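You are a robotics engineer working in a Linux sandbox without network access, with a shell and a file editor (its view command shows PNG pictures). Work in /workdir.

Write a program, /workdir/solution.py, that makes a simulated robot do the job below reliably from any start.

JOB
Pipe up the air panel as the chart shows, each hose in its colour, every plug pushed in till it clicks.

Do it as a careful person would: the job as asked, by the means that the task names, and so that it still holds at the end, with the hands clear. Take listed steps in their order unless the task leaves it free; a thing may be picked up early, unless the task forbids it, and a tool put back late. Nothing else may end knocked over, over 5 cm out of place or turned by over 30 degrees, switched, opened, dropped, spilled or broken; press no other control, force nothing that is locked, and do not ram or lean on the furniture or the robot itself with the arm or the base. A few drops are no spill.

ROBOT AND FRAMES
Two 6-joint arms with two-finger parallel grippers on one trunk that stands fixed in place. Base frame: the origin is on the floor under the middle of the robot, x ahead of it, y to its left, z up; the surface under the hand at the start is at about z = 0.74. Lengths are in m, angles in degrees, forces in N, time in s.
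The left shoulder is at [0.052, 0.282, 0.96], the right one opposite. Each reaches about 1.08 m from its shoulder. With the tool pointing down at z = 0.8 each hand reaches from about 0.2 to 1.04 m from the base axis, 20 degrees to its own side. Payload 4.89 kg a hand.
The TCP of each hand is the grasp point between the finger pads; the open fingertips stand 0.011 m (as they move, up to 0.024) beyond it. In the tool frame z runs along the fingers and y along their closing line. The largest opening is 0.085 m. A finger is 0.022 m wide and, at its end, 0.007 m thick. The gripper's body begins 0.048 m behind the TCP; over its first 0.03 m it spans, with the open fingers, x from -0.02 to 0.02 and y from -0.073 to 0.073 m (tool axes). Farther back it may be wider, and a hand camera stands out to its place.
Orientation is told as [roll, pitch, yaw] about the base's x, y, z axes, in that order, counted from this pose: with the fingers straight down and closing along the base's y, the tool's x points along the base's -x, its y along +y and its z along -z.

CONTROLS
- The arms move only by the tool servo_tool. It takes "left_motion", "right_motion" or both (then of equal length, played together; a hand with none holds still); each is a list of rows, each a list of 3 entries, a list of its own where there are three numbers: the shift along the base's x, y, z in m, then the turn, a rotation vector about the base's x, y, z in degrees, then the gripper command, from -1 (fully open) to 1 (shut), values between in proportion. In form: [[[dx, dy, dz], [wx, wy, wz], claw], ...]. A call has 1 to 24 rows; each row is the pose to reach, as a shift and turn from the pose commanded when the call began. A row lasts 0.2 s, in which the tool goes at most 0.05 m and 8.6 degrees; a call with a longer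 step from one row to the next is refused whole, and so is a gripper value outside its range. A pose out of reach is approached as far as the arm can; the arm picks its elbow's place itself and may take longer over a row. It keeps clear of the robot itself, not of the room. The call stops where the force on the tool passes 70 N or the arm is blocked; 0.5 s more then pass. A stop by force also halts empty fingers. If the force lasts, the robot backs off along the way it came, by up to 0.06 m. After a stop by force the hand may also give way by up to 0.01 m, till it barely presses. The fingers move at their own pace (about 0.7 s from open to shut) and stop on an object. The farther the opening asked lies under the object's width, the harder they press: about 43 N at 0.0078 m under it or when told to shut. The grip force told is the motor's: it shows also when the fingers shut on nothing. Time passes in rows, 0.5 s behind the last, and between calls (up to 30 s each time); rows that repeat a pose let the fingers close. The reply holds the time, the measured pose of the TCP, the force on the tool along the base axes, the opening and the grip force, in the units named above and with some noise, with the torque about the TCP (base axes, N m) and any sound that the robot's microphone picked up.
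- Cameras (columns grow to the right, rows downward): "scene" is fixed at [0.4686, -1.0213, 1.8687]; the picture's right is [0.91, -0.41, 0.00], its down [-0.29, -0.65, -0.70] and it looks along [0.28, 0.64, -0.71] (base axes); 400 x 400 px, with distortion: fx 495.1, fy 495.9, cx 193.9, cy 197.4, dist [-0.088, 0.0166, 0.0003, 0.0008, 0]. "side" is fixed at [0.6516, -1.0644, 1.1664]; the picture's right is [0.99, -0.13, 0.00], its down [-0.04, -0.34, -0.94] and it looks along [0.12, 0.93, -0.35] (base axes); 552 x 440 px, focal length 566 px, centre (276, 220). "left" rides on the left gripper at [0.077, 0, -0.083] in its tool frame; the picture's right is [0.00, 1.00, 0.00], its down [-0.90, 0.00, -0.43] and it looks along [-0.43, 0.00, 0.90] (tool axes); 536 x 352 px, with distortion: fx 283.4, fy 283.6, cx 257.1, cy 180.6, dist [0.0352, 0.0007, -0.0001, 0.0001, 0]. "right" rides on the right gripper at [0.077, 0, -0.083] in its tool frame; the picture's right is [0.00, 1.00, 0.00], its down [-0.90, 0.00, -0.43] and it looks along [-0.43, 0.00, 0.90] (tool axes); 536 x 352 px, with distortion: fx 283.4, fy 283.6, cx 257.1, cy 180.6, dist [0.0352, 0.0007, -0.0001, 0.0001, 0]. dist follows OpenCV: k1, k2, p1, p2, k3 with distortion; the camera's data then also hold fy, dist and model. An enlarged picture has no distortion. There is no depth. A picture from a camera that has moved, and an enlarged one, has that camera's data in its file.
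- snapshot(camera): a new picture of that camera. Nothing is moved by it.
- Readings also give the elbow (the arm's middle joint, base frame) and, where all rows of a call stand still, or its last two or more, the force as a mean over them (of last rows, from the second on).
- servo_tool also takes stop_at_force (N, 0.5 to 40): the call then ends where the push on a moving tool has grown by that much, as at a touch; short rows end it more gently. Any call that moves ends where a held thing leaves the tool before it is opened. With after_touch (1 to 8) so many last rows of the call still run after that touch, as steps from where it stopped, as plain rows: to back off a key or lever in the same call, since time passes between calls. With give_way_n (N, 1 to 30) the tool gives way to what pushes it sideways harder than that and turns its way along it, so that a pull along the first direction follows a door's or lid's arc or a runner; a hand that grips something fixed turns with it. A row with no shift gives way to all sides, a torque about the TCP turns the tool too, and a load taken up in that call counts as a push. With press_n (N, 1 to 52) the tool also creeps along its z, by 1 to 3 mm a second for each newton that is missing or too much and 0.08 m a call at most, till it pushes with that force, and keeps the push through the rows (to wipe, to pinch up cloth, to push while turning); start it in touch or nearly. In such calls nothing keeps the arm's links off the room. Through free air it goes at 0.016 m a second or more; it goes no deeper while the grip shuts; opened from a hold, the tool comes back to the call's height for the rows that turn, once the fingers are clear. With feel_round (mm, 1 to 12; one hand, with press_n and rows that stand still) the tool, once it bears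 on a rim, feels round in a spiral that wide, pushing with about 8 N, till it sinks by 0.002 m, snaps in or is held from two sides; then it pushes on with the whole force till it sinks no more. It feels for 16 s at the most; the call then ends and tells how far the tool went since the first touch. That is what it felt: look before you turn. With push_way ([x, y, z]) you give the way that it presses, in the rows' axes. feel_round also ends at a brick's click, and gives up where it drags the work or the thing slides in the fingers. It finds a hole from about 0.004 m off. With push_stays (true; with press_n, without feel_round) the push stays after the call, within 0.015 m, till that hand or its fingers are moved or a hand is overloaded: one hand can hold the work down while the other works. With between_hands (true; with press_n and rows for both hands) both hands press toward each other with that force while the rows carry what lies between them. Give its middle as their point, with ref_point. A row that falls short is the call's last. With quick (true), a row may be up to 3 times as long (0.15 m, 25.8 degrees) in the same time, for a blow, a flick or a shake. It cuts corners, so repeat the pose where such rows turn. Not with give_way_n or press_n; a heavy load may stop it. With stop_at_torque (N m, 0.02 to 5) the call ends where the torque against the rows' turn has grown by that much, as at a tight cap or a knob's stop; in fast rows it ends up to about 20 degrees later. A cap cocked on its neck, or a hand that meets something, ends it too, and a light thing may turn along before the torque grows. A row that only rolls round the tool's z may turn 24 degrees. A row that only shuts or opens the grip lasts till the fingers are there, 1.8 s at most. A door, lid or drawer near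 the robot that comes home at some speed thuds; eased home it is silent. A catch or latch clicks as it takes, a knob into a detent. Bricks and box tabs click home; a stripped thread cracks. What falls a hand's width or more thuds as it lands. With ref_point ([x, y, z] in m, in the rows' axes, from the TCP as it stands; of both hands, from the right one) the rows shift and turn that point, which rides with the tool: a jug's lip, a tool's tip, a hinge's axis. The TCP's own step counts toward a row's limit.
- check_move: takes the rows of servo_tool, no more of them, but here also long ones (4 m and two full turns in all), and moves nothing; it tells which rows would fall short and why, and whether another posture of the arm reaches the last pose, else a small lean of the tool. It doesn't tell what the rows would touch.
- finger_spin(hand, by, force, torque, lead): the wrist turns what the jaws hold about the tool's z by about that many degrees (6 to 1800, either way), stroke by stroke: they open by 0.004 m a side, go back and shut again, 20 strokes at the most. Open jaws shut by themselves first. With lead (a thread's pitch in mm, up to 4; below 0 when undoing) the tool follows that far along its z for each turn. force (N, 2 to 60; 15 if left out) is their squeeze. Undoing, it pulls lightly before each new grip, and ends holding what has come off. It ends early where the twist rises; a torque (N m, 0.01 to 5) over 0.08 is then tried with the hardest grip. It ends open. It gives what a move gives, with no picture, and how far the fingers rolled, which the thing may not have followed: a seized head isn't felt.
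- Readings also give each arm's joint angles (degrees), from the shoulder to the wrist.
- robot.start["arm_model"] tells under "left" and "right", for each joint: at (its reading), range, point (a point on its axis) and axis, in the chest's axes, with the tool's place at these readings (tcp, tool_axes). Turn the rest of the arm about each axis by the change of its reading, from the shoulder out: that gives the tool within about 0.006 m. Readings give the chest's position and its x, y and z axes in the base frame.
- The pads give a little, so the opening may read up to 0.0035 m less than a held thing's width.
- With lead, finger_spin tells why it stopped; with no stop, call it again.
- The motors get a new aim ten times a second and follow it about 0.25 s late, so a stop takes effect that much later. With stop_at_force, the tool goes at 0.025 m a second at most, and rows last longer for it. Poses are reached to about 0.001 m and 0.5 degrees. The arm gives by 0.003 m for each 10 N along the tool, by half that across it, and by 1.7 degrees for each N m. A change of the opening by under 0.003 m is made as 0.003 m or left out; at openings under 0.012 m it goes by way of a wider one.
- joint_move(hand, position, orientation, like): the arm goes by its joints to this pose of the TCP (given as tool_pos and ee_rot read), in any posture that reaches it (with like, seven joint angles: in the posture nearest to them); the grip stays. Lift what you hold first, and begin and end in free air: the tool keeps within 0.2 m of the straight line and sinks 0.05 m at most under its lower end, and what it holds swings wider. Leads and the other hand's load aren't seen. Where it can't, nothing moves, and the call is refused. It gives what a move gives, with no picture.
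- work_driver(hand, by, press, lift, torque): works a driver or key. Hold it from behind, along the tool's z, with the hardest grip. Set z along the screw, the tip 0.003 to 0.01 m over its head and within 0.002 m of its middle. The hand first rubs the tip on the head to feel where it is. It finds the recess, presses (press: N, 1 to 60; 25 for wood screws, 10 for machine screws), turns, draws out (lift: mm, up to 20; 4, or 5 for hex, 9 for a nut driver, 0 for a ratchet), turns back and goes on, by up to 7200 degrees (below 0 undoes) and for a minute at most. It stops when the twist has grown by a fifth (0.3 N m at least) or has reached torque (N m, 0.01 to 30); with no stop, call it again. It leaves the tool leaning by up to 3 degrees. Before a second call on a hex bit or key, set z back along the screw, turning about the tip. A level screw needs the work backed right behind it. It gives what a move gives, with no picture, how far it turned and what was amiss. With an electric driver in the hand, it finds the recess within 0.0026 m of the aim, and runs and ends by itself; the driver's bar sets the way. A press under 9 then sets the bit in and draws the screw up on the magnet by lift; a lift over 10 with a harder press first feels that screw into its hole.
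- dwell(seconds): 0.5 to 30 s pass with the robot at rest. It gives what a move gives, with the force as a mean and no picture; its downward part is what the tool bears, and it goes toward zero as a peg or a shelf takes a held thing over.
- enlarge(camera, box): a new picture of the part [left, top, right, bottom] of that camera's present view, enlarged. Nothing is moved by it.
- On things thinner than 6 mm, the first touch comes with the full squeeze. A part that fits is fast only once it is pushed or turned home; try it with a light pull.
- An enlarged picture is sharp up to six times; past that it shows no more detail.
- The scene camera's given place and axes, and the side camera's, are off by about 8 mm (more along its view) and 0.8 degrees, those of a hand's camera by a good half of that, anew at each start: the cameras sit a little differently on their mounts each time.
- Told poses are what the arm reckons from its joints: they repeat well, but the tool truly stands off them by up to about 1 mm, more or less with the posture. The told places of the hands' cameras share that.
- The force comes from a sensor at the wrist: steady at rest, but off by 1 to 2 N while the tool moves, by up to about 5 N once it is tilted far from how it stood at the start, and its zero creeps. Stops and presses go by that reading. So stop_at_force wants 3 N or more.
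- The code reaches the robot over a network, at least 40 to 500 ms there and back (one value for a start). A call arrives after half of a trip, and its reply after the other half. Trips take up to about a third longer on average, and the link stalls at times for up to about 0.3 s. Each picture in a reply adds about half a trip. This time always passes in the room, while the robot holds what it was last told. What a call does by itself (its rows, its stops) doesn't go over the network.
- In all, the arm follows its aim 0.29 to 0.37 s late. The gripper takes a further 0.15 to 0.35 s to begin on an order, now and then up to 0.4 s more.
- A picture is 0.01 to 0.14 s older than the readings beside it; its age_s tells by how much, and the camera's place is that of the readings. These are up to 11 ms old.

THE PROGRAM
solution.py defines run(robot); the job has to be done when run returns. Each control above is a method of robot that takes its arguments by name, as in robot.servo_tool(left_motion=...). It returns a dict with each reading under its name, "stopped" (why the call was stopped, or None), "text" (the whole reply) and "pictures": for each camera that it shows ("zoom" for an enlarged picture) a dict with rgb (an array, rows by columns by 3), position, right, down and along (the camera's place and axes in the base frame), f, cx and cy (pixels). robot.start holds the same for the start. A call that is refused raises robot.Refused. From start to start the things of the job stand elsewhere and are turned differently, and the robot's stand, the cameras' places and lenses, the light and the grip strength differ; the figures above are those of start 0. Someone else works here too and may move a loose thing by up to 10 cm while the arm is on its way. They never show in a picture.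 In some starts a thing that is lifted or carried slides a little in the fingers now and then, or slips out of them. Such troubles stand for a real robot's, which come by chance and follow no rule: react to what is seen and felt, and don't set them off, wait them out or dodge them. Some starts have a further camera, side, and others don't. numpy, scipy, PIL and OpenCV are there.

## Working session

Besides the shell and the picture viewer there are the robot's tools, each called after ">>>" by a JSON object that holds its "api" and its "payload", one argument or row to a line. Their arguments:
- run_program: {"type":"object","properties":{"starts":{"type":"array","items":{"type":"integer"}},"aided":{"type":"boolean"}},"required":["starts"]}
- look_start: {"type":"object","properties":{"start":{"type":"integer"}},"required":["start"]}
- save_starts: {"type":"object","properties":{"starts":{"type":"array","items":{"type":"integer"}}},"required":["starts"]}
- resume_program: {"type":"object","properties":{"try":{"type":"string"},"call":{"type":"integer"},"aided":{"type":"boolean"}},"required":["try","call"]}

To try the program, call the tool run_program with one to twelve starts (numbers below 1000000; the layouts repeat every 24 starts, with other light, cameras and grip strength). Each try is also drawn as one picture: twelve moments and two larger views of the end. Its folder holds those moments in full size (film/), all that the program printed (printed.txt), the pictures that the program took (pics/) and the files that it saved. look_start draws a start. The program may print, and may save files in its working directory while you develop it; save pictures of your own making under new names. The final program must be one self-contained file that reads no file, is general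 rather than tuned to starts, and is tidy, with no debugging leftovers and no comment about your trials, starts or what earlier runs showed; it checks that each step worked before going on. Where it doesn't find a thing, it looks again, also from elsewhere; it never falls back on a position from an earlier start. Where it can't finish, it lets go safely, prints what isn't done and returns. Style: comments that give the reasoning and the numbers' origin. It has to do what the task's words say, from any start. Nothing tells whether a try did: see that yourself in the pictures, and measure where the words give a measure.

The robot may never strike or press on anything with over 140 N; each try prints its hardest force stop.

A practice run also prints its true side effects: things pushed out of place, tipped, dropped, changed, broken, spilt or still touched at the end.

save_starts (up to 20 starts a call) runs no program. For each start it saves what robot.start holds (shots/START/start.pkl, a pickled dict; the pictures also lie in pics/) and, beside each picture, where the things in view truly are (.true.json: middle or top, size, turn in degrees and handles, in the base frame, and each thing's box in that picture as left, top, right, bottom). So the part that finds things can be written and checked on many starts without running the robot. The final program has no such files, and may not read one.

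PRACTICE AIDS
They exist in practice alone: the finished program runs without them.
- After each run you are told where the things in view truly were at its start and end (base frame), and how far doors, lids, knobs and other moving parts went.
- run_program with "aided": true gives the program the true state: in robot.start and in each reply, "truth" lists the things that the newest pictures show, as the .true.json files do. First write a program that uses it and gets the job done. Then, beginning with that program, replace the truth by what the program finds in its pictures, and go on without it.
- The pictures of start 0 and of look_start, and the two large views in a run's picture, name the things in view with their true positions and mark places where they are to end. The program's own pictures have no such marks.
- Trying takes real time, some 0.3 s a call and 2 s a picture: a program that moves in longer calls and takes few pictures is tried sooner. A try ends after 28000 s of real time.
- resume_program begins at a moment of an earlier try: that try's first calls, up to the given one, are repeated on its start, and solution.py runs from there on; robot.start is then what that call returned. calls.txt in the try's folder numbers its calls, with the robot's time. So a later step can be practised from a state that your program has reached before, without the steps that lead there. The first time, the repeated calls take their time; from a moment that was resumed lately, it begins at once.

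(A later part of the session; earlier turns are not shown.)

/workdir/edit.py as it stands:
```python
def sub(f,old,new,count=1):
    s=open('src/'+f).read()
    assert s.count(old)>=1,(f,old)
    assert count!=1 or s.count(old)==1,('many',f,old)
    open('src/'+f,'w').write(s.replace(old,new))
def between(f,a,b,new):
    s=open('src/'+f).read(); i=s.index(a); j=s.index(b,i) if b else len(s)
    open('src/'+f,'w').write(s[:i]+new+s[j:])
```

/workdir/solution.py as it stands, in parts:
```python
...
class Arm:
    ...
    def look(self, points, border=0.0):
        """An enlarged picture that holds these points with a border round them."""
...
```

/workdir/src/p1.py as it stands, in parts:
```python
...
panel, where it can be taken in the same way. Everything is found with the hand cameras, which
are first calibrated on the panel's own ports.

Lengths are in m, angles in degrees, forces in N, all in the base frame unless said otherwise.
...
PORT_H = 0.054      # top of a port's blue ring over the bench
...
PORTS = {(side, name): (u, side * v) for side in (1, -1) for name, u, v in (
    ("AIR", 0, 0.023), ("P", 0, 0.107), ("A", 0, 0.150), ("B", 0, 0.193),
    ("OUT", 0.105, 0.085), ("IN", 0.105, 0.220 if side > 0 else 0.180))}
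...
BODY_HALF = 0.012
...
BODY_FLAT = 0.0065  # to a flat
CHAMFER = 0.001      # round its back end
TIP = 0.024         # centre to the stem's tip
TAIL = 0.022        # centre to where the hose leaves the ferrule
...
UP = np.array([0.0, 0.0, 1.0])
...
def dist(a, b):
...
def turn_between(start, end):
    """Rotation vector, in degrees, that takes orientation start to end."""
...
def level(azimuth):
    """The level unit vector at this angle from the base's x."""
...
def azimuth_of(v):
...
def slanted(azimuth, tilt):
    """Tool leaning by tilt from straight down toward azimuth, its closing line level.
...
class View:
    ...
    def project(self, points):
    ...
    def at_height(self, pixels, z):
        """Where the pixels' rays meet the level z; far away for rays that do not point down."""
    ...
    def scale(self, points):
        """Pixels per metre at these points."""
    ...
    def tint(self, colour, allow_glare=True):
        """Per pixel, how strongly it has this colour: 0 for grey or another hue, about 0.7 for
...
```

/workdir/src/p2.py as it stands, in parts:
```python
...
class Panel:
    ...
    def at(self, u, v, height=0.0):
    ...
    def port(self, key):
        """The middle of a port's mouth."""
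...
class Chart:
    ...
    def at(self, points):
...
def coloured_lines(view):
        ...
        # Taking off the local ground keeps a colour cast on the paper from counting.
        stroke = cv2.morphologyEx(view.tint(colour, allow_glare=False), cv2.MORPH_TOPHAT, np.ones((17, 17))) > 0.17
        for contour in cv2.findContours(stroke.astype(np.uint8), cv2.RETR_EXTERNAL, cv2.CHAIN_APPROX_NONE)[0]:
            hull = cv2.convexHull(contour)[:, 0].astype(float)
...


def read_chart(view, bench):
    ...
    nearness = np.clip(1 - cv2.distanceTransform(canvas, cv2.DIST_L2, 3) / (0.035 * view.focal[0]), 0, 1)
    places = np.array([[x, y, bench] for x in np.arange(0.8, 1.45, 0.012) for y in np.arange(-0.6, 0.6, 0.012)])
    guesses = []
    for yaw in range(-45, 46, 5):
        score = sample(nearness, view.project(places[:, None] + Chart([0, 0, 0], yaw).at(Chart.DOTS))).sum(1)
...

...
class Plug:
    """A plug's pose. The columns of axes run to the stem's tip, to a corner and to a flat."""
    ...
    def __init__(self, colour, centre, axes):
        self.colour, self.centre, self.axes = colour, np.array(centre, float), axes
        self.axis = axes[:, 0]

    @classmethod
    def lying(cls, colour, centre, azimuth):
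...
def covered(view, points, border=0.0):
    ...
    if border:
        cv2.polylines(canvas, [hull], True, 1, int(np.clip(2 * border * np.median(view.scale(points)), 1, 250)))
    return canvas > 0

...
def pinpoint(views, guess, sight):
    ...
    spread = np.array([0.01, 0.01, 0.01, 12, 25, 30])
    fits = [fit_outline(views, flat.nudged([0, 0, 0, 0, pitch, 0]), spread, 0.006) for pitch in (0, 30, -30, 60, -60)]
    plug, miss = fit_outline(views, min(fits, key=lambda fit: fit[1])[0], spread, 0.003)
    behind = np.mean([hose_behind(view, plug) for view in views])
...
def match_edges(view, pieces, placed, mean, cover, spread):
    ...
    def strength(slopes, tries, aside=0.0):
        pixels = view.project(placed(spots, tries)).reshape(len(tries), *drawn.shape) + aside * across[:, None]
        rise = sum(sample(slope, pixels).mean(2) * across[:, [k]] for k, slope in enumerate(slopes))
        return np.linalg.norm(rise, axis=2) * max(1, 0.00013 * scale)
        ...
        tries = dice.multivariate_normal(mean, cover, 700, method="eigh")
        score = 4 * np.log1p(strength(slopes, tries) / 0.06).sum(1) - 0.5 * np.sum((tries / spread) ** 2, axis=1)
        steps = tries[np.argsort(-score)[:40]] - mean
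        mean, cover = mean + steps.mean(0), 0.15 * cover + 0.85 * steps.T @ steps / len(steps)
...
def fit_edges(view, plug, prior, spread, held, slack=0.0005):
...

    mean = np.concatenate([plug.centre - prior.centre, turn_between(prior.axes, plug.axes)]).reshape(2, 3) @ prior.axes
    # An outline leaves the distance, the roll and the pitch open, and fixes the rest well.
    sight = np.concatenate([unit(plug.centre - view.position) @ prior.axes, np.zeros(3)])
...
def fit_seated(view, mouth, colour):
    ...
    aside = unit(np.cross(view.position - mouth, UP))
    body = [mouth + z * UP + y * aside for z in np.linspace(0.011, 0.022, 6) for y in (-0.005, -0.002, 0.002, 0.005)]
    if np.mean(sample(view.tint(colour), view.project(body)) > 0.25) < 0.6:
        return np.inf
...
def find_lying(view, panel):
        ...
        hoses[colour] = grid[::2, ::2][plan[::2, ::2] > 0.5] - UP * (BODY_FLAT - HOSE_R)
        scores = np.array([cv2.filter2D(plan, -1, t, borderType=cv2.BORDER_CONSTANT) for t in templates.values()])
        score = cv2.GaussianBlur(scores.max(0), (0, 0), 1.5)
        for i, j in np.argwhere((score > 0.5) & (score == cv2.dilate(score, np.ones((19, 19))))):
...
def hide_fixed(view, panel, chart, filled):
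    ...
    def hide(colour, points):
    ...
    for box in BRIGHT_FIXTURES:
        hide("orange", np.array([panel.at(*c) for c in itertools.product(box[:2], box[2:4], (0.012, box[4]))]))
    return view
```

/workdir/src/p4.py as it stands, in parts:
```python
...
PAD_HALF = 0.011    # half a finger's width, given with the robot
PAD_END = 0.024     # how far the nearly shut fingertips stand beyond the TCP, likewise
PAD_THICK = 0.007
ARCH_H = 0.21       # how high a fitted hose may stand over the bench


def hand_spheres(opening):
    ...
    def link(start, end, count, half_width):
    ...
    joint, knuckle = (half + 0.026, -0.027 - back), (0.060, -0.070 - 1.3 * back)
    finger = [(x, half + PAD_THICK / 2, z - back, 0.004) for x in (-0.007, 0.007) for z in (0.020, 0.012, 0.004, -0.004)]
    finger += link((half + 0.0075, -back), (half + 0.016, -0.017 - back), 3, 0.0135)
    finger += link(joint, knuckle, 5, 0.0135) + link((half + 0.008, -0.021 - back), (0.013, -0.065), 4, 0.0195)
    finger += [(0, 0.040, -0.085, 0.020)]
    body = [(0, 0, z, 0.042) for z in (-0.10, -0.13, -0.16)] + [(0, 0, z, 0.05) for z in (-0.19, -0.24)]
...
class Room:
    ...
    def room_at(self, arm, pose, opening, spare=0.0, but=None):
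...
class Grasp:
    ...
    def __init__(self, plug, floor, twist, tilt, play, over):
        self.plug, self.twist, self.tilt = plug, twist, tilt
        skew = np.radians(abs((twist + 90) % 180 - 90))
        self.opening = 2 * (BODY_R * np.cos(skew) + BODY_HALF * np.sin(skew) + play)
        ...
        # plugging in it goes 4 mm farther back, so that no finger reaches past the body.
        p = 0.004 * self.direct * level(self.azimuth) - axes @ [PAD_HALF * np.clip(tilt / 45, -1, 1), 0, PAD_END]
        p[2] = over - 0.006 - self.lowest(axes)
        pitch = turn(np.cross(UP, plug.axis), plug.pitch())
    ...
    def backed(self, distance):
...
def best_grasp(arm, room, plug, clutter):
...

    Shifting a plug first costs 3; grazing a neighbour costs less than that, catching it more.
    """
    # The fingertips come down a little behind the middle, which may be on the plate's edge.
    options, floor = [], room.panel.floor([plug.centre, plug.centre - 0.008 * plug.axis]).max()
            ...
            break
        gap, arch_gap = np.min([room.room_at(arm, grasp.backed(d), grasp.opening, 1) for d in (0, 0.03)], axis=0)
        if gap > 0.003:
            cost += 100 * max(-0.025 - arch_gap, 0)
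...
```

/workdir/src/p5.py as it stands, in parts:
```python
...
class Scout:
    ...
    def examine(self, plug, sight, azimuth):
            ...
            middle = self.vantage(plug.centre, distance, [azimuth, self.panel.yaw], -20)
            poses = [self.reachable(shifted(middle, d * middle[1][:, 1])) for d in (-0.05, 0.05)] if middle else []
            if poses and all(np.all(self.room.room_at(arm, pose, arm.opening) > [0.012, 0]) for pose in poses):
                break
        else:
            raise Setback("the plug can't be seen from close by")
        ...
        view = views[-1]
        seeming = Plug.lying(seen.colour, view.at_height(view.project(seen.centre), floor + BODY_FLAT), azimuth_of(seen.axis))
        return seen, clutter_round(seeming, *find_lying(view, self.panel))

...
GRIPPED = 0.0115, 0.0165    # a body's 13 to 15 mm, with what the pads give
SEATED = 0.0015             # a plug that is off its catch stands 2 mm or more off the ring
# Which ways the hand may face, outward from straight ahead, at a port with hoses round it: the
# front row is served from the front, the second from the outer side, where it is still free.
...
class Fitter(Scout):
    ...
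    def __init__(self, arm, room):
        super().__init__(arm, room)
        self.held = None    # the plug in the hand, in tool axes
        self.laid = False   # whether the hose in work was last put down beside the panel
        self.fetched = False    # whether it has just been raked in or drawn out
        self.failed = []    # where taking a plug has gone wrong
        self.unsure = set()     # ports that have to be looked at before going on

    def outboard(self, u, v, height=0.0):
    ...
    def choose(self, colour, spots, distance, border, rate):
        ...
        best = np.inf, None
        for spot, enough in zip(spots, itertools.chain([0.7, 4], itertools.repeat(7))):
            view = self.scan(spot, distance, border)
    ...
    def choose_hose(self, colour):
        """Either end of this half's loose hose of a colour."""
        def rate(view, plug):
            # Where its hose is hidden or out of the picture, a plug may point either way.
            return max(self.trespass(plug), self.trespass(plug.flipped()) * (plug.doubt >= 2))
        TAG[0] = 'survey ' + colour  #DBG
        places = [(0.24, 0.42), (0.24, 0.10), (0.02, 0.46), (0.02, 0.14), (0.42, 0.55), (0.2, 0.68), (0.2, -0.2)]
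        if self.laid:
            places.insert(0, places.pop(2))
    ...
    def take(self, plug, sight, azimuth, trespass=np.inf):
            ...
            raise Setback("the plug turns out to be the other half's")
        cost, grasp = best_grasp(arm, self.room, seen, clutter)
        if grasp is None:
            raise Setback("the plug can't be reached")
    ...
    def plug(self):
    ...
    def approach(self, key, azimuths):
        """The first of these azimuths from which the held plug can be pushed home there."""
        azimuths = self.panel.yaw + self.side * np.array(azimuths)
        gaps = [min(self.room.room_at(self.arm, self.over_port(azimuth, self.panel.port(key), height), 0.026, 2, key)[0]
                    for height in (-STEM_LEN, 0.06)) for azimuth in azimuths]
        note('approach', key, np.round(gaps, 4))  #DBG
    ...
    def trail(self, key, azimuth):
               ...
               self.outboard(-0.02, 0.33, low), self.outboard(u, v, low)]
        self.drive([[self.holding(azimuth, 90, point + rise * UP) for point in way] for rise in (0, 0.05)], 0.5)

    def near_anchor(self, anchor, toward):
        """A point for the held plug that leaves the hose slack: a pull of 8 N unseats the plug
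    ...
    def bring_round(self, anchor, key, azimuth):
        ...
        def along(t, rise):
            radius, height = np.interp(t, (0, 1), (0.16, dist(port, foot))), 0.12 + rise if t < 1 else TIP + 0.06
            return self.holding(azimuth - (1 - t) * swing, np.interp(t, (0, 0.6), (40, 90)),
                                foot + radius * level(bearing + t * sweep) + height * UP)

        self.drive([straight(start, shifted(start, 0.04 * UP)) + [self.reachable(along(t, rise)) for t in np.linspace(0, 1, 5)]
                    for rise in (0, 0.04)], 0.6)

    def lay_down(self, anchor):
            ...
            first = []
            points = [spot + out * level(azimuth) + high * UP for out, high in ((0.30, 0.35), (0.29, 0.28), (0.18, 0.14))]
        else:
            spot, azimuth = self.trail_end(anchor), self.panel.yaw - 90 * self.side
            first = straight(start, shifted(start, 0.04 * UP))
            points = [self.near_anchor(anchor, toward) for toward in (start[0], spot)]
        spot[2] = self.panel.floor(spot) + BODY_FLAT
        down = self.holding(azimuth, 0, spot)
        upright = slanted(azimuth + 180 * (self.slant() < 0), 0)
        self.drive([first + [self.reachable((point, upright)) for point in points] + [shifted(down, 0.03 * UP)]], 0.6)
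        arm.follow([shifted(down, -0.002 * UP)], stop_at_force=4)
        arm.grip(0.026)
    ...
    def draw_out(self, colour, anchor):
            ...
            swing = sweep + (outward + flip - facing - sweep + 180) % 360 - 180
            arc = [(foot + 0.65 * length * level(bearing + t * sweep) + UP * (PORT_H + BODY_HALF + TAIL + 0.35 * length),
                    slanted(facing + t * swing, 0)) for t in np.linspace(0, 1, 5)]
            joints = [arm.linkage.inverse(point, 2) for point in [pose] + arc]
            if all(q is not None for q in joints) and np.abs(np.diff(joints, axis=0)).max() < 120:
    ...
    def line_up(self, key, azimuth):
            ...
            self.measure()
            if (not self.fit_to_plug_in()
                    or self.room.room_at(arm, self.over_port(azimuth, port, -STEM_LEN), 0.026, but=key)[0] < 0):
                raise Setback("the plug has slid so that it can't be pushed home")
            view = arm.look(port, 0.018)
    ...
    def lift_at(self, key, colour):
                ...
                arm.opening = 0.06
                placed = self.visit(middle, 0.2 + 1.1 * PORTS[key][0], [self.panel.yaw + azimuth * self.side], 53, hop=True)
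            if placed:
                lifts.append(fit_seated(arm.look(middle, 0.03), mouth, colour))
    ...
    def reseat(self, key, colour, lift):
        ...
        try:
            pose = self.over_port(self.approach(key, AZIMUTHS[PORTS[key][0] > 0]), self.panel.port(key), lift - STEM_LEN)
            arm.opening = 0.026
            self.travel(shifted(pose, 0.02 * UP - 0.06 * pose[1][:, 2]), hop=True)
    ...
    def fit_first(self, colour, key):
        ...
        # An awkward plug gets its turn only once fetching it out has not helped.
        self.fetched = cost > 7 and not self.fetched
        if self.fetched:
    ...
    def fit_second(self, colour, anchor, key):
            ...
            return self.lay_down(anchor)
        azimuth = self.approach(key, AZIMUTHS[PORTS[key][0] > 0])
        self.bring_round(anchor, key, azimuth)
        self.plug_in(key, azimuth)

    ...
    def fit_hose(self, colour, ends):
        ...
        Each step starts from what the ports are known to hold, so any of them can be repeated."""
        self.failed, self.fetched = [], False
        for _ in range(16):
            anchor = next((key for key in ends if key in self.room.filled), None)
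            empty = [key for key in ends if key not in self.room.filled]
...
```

```bash
cd /workdir && cp -r src src_024 && cat > e.py <<'E'
from edit import *
P2,P4,P5='p2.py','p4.py','p5.py'
sub(P2,'''        stroke = cv2.morphologyEx(view.tint(colour, allow_glare=False), cv2.MORPH_TOPHAT, np.ones((17, 17))) > 0.17
''','''        tint = view.tint(colour, allow_glare=False)
        stroke = cv2.morphologyEx(tint, cv2.MORPH_TOPHAT, np.ones((17, 17))) > 0.17
''')
sub(P2,'''    places = np.array([[x, y, bench] for x in np.arange(0.8, 1.45, 0.012) for y in np.arange(-0.6, 0.6, 0.012)])
''','''    places = np.array([[x, y, bench] for x in np.arange(0.8, 1.45, 0.012)
                       for y in np.arange(-0.6, 0.6, 0.012)])
''')
sub(P2,'''        cv2.polylines(canvas, [hull], True, 1, int(np.clip(2 * border * np.median(view.scale(points)), 1, 250)))
''','''        thickness = np.clip(2 * border * np.median(view.scale(points)), 1, 250)
        cv2.polylines(canvas, [hull], True, 1, int(thickness))
''')
sub(P2,'''spread, 0.006) for pitch in (0, 30, -30, 60, -60)]''','''spread, 0.006)
            for pitch in (0, 30, -30, 60, -60)]''')
sub(P2,'''        pixels = view.project(placed(spots, tries)).reshape(len(tries), *drawn.shape) + aside * across[:, None]
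''','''        pixels = view.project(placed(spots, tries)).reshape(-1, *drawn.shape) + aside * across[:, None]
''')
sub(P2,'''        score = 4 * np.log1p(strength(slopes, tries) / 0.06).sum(1) - 0.5 * np.sum((tries / spread) ** 2, axis=1)
''','''        score = 4 * np.log1p(strength(slopes, tries) / 0.06).sum(1) - 0.5 * ((tries / spread) ** 2).sum(1)
''')
sub(P2,'''    mean = np.concatenate([plug.centre - prior.centre, turn_between(prior.axes, plug.axes)]).reshape(2, 3) @ prior.axes
''','''    mean = np.array([plug.centre - prior.centre, turn_between(prior.axes, plug.axes)]) @ prior.axes
''')
sub(P2,'''np.linspace(0.011, 0.022, 6) for y in (-0.005''','''np.linspace(0.011, 0.022, 6)
            for y in (-0.005''')
sub(P2,'''borderType=cv2.BORDER_CONSTANT) for t in templates.values()])''','''borderType=cv2.BORDER_CONSTANT)
                           for t in templates.values()])''')
sub(P2,'''        hide("orange", np.array([panel.at(*c) for c in itertools.product(box[:2], box[2:4], (0.012, box[4]))]))
''','''        corners = itertools.product(box[:2], box[2:4], (0.012, box[4]))
        hide("orange", np.array([panel.at(*corner) for corner in corners]))
''')
sub(P2,'''        self.axis = axes[:, 0]
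''','''        self.axis = axes[:, 0]
        self.doubt = 0      # how unsure a sighting is: 2 for the way it points, up to 9 if it is a plug at all
''')
sub(P2,'''        self.doubt = 0      # how unsure a sighting is: 2 for the way it points, up to 9 if it is a plug at all
''','''        self.doubt = 0      # of a sighting: 2 about the way it points, up to 9 that it is a plug
''')
sub(P4,'''for x in (-0.007, 0.007) for z in (0.020''','''for x in (-0.007, 0.007)
              for z in (0.020''')
sub(P4,'''    finger += link(joint, knuckle, 5, 0.0135) + link(''','''    finger += link(joint, knuckle, 5, 0.0135)
    finger += link(''')
sub(P4,'''        self.plug, self.twist, self.tilt = plug, twist, tilt
''','''        self.twist, self.tilt = twist, tilt  #DBG
''')
sub(P4,'''        p = 0.004 * self.direct * level(self.azimuth) - axes @ [PAD_HALF * np.clip(tilt / 45, -1, 1), 0, PAD_END]
''','''        heel = axes @ [PAD_HALF * np.clip(tilt / 45, -1, 1), 0, PAD_END]
        p = 0.004 * self.direct * level(self.azimuth) - heel
''')
sub(P4,'''        gap, arch_gap = np.min([room.room_at(arm, grasp.backed(d), grasp.opening, 1) for d in (0, 0.03)], axis=0)
''','''        gap, arch_gap = np.minimum(*(room.room_at(arm, grasp.backed(d), grasp.opening, 1) for d in (0, 0.03)))
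''')
sub(P4,'''    Shifting a plug first costs 3; grazing a neighbour costs less than that, catching it more.
''','''    Shifting a plug first costs 3; grazing a neighbour costs less than that, catching it more.
    A grasp that costs over AWKWARD is likely to go wrong.
''')
sub(P4,'''ARCH_H = 0.21       # how high a fitted hose may stand over the bench
''','''ARCH_H = 0.21       # how high a fitted hose may stand over the bench
AWKWARD = 7         # on best_grasp's scale of costs
''')
sub(P5,'''            poses = [self.reachable(shifted(middle, d * middle[1][:, 1])) for d in (-0.05, 0.05)] if middle else []
            if poses and all(np.all(self.room.room_at(arm, pose, arm.opening) > [0.012, 0]) for pose in poses):
                break
''','''            if middle:
                poses = [self.reachable(shifted(middle, d * middle[1][:, 1])) for d in (-0.05, 0.05)]
                if all(np.all(self.room.room_at(arm, pose, arm.opening) > [0.012, 0]) for pose in poses):
                    break
''')
sub(P5,'''        seeming = Plug.lying(seen.colour, view.at_height(view.project(seen.centre), floor + BODY_FLAT), azimuth_of(seen.axis))
''','''        place = view.at_height(view.project(seen.centre), floor + BODY_FLAT)
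        seeming = Plug.lying(seen.colour, place, azimuth_of(seen.axis))
''')
sub(P5,'''        places = [(0.24, 0.42), (0.24, 0.10), (0.02, 0.46), (0.02, 0.14), (0.42, 0.55), (0.2, 0.68), (0.2, -0.2)]
''','''        # A scan takes in about 0.3 by 0.45: first behind the panel, then beside and on it, and
        # last the bench's far corner, its end and the other half.
        places = [(0.24, 0.42), (0.24, 0.10), (0.02, 0.46), (0.02, 0.14),
                  (0.42, 0.55), (0.2, 0.68), (0.2, -0.2)]
''')
sub(P5,'''        azimuths = self.panel.yaw + self.side * np.array(azimuths)
        gaps = [min(self.room.room_at(self.arm, self.over_port(azimuth, self.panel.port(key), height), 0.026, 2, key)[0]
''','''        azimuths, port = self.panel.yaw + self.side * np.array(azimuths), self.panel.port(key)
        gaps = [min(self.room.room_at(self.arm, self.over_port(azimuth, port, height), AJAR, 2, key)[0]
''')
sub(P5,'''        self.drive([[self.holding(azimuth, 90, point + rise * UP) for point in way] for rise in (0, 0.05)], 0.5)
''','''        self.drive([[self.holding(azimuth, 90, point + rise * UP) for point in way]
                    for rise in (0, 0.05)], 0.5)
''')
sub(P5,'''            radius, height = np.interp(t, (0, 1), (0.16, dist(port, foot))), 0.12 + rise if t < 1 else TIP + 0.06
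''','''            radius = np.interp(t, (0, 1), (0.16, dist(port, foot)))
            height = 0.12 + rise if t < 1 else TIP + 0.06
''')
sub(P5,'''        self.drive([straight(start, shifted(start, 0.04 * UP)) + [self.reachable(along(t, rise)) for t in np.linspace(0, 1, 5)]
''','''        first = straight(start, shifted(start, 0.04 * UP))
        self.drive([first + [self.reachable(along(t, rise)) for t in np.linspace(0, 1, 5)]
''')
sub(P5,'''high * UP for out, high in ((0.30''','''high * UP
                      for out, high in ((0.30''')
sub(P5,'''        self.drive([first + [self.reachable((point, upright)) for point in points] + [shifted(down, 0.03 * UP)]], 0.6)
''','''        way = [self.reachable((point, upright)) for point in points]
        self.drive([first + way + [shifted(down, 0.03 * UP)]], 0.6)
''')
sub(P5,'''            arc = [(foot + 0.65 * length * level(bearing + t * sweep) + UP * (PORT_H + BODY_HALF + TAIL + 0.35 * length),
                    slanted(facing + t * swing, 0)) for t in np.linspace(0, 1, 5)]
''','''            hub = foot + UP * (PORT_H + BODY_HALF + TAIL + 0.35 * length)
            arc = [(hub + 0.65 * length * level(bearing + t * sweep), slanted(facing + t * swing, 0))
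                   for t in np.linspace(0, 1, 5)]
''')
sub(P5,'''            if (not self.fit_to_plug_in()
                    or self.room.room_at(arm, self.over_port(azimuth, port, -STEM_LEN), 0.026, but=key)[0] < 0):
''','''            home = self.over_port(azimuth, port, -STEM_LEN)
            if not self.fit_to_plug_in() or self.room.room_at(arm, home, AJAR, but=key)[0] < 0:
''')
sub(P5,'''                placed = self.visit(middle, 0.2 + 1.1 * PORTS[key][0], [self.panel.yaw + azimuth * self.side], 53, hop=True)
''','''                # The second row is seen from farther off, since the hand stays in front of the first.
                distance = 0.2 + 1.1 * PORTS[key][0]
                placed = self.visit(middle, distance, [self.panel.yaw + azimuth * self.side], 53, hop=True)
''')
sub(P5,'''            pose = self.over_port(self.approach(key, AZIMUTHS[PORTS[key][0] > 0]), self.panel.port(key), lift - STEM_LEN)
''','''            azimuth = self.approach(key, AZIMUTHS[PORTS[key][0] > 0])
            pose = self.over_port(azimuth, self.panel.port(key), lift - STEM_LEN)
''')
sub(P5,'''        cost, grasp = best_grasp(arm, self.room, seen, clutter)
        if grasp is None:''','''        _, grasp = best_grasp(arm, self.room, seen, clutter)
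        cost = _  #DBG
        if grasp is None:''')
sub(P5,'''        def rate(view, plug):
            # Where its hose''','''        def rate(_, plug):
            # Where its hose''')
sub(P5,'0.026','AJAR',0)
sub(P5,'''SEATED = 0.0015             # a plug that is off its catch stands 2 mm or more off the ring
''','''AJAR = 0.026                # frees a body by 5 mm a side, and still fits between its neighbours
SEATED = 0.0015             # a plug that is not quite home stands 2 mm or more off the ring
''')
sub(P5,'itertools.repeat(7)','itertools.repeat(AWKWARD)')
sub(P5,'cost > 7 and not','cost > AWKWARD and not',0)
sub(P5,'''        self.failed, self.fetched = [], False
        for _ in range(16):''','''        self.failed, self.fetched = [], False
        # Four steps do a hose when all goes well.
        for _ in range(16):''')
sub(P5,'''        self.failed = []    # where taking a plug has gone wrong
        self.unsure = set()     # ports that have to be looked at before going on
''','''        self.failed = []        # where taking a plug has gone wrong
        self.unsure = set()     # ports that have to be looked at before going on
''')
sub(P5,'''        self.held = None    # the plug in the hand, in tool axes
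        self.laid = False   # whether''','''        self.held = None        # the plug in the hand, in tool axes
        self.laid = False       # whether''')
sub('p1.py','CHAMFER = 0.001      # round','CHAMFER = 0.001     # round')
sub('p1.py','''are first calibrated on the panel's own ports.
''','''are first calibrated on the panel's own ports. A plug counts as done once it has clicked and is
seen to sit flush; after a slip or a miss the work goes on from a fresh look.
''')
E
python3 e.py && ./build.sh final && python3 chk.py && sed -n '/^class Fitter/,$p' solution.py | sed -n '1,125p'
```

```text
lines 1985 long []
once []
undefined set()
attrs never read set()
['"""A plug\'s pose. The columns of axes run to the stem\'s tip, to a corner and to a flat."""', '"""Whether a hose runs from one point to the other. Gaps as long as a ferrule are bridged.', 'def run(robot):']
class Fitter(Scout):
    """An arm that takes plugs and puts them into ports."""

    def __init__(self, arm, room):
        super().__init__(arm, room)
        self.held = None        # the plug in the hand, in tool axes
        self.laid = False       # whether the hose in work was last put down beside the panel
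        self.fetched = False    # whether it has just been raked in or drawn out
        self.failed = []        # where taking a plug has gone wrong
        self.unsure = set()     # ports that have to be looked at before going on

    def outboard(self, u, v, height=0.0):
        """A place on this arm's half, v counted outward."""
        return self.panel.at(u, v * self.side, height)

    def trail_end(self, key):
        """Where a hose's loose end should lie once the other is in this port: outward of it, in
        line with the lane between the two rows of ports."""
        return self.outboard(0.05, abs(PORTS[key][1]) + 0.255)

    def done_beyond(self, colour):
        """Whether the other half has its hose of this colour already."""
        return any(key[0] != self.side and held == colour for key, held in self.room.filled.items())

    # Taking a plug -----------------------------------------------------------------------------

    def choose(self, colour, spots, distance, border, rate):
        """Scan spots for the plug that is best to take. Returns the cost, and the plug with the
        line of sight it was seen on and the hand's azimuth, or None if there is none.
        rate(view, plug) is the extra cost of taking a plug.

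        The longer the search, the costlier a plug it settles for.
        """
        best = np.inf, None
        for spot, enough in zip(spots, itertools.chain([0.7, 4], itertools.repeat(AWKWARD))):
            view = self.scan(spot, distance, border)
            plugs, hoses = find_lying(view, self.panel) if view else ([], {})
            for plug in plugs:
                extra = rate(view, plug) if plug.colour == colour else np.inf
                if extra < np.inf:
                    cost, grasp = best_grasp(self.arm, self.room, plug, clutter_round(plug, plugs, hoses))
                    # A plug that seems out of reach among the fixtures may in fact lie on them.
                    cost = min(cost, 15) + plug.doubt + extra
                    cost += (2.5 + plug.doubt) * sum(dist(plug.centre, p) < 0.03 for p in self.failed)
                    if cost < best[0]:
                        best = cost, (plug, unit(view.position - plug.centre),
                                      grasp.azimuth if grasp else self.panel.yaw)
            if best[0] < enough:
                break
        return best

    def trespass(self, plug):
        """The extra cost of taking a plug whose hose may be the other half's.

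        A hose lies nearly straight, so its middle is half its length behind a plug. One that
        lies toward the other half is left to the other arm, unless that has its own already.
        """
        middle = self.panel.local(plug.centre - plug.axis * (HOSE_LEN / 2 + TAIL))[1] * self.side
        return 0 if self.done_beyond(plug.colour) else 100 * max(0.07 - middle, 0)

    def choose_hose(self, colour):
        """Either end of this half's loose hose of a colour."""
        def rate(_, plug):
            # Where its hose is hidden or out of the picture, a plug may point either way.
            return max(self.trespass(plug), self.trespass(plug.flipped()) * (plug.doubt >= 2))

        # A scan takes in about 0.3 by 0.45: first behind the panel, then beside and on it, and
        # last the bench's far corner, its end and the other half.
        places = [(0.24, 0.42), (0.24, 0.10), (0.02, 0.46), (0.02, 0.14),
                  (0.42, 0.55), (0.2, 0.68), (0.2, -0.2)]
        if self.laid:
            places.insert(0, places.pop(2))
        return self.choose(colour, [self.outboard(*place) for place in places], 0.40, 0.15, rate)

    def choose_end(self, colour, anchor):
        """The loose end of the hose that hangs on the port anchor."""
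        top = self.panel.port(anchor) + UP * (BODY_HALF + TAIL)

        def rate(view, plug):
            # A raised plug seems farther off than it is; 0.04 allows for that.
            if dist(plug.centre, top) > HOSE_LEN + TAIL + 0.04:
                return np.inf
            if joined(view, colour, plug.centre, top):
                return 0
            # Where the hose can't be traced, a plug near the middle may be the other half's.
            alone = self.done_beyond(colour) or self.panel.local(plug.centre)[1] * self.side > 0.17
            return 5 if alone else np.inf

        foot = self.panel.at(*PORTS[anchor])
        spots = [foot + 0.15 * level(self.panel.yaw + a * self.side) for a in (80, 20, -40, -100, 160)]
        return self.choose(colour, spots, 0.38, 0.15, rate)

    def take(self, plug, sight, azimuth, trespass=np.inf):
        """Grip a plug and lift it a little; tells whether it can go straight to its port.
        trespass is the most that is put up with once the plug is seen from close by."""
        arm = self.arm
        self.failed.append(plug.centre)
        seen, clutter = self.examine(plug, sight, azimuth)
        if self.trespass(seen) > trespass:
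            raise Setback("the plug turns out to be the other half's")
        _, grasp = best_grasp(arm, self.room, seen, clutter)
        if grasp is None:
            raise Setback("the plug can't be reached")
        arm.opening = grasp.opening
        self.travel(grasp.backed(0.03), hop=True)
        arm.go([grasp.backed(0.016)])
        arm.follow([grasp.pose], stop_at_force=5)
        if (arm.pose()[0] - grasp.pose[0]) @ grasp.up > 0.0055:
            raise Setback("the fingers came down on something")
        arm.grip(0)
        if not GRIPPED[0] < arm.width() < GRIPPED[1]:
            raise Setback(f"the fingers shut to {arm.width() * 1000:.0f} mm, which is no plug")
        self.held = seen.carried(arm.pose(), HOME)
        arm.go([shifted(arm.aim, 0.02 * UP)], 0.5)
        self.measure(may_be_reversed=True)
        self.failed.pop()
        return self.fit_to_plug_in()

    def plug(self):
        """The held plug in the base frame."""
        return self.held.carried(HOME, self.arm.pose())

    def measure(self, may_be_reversed=False):
        """Find how the plug sits between the pads now."""
        self.held = between_pads(self.held, self.arm.width())
```

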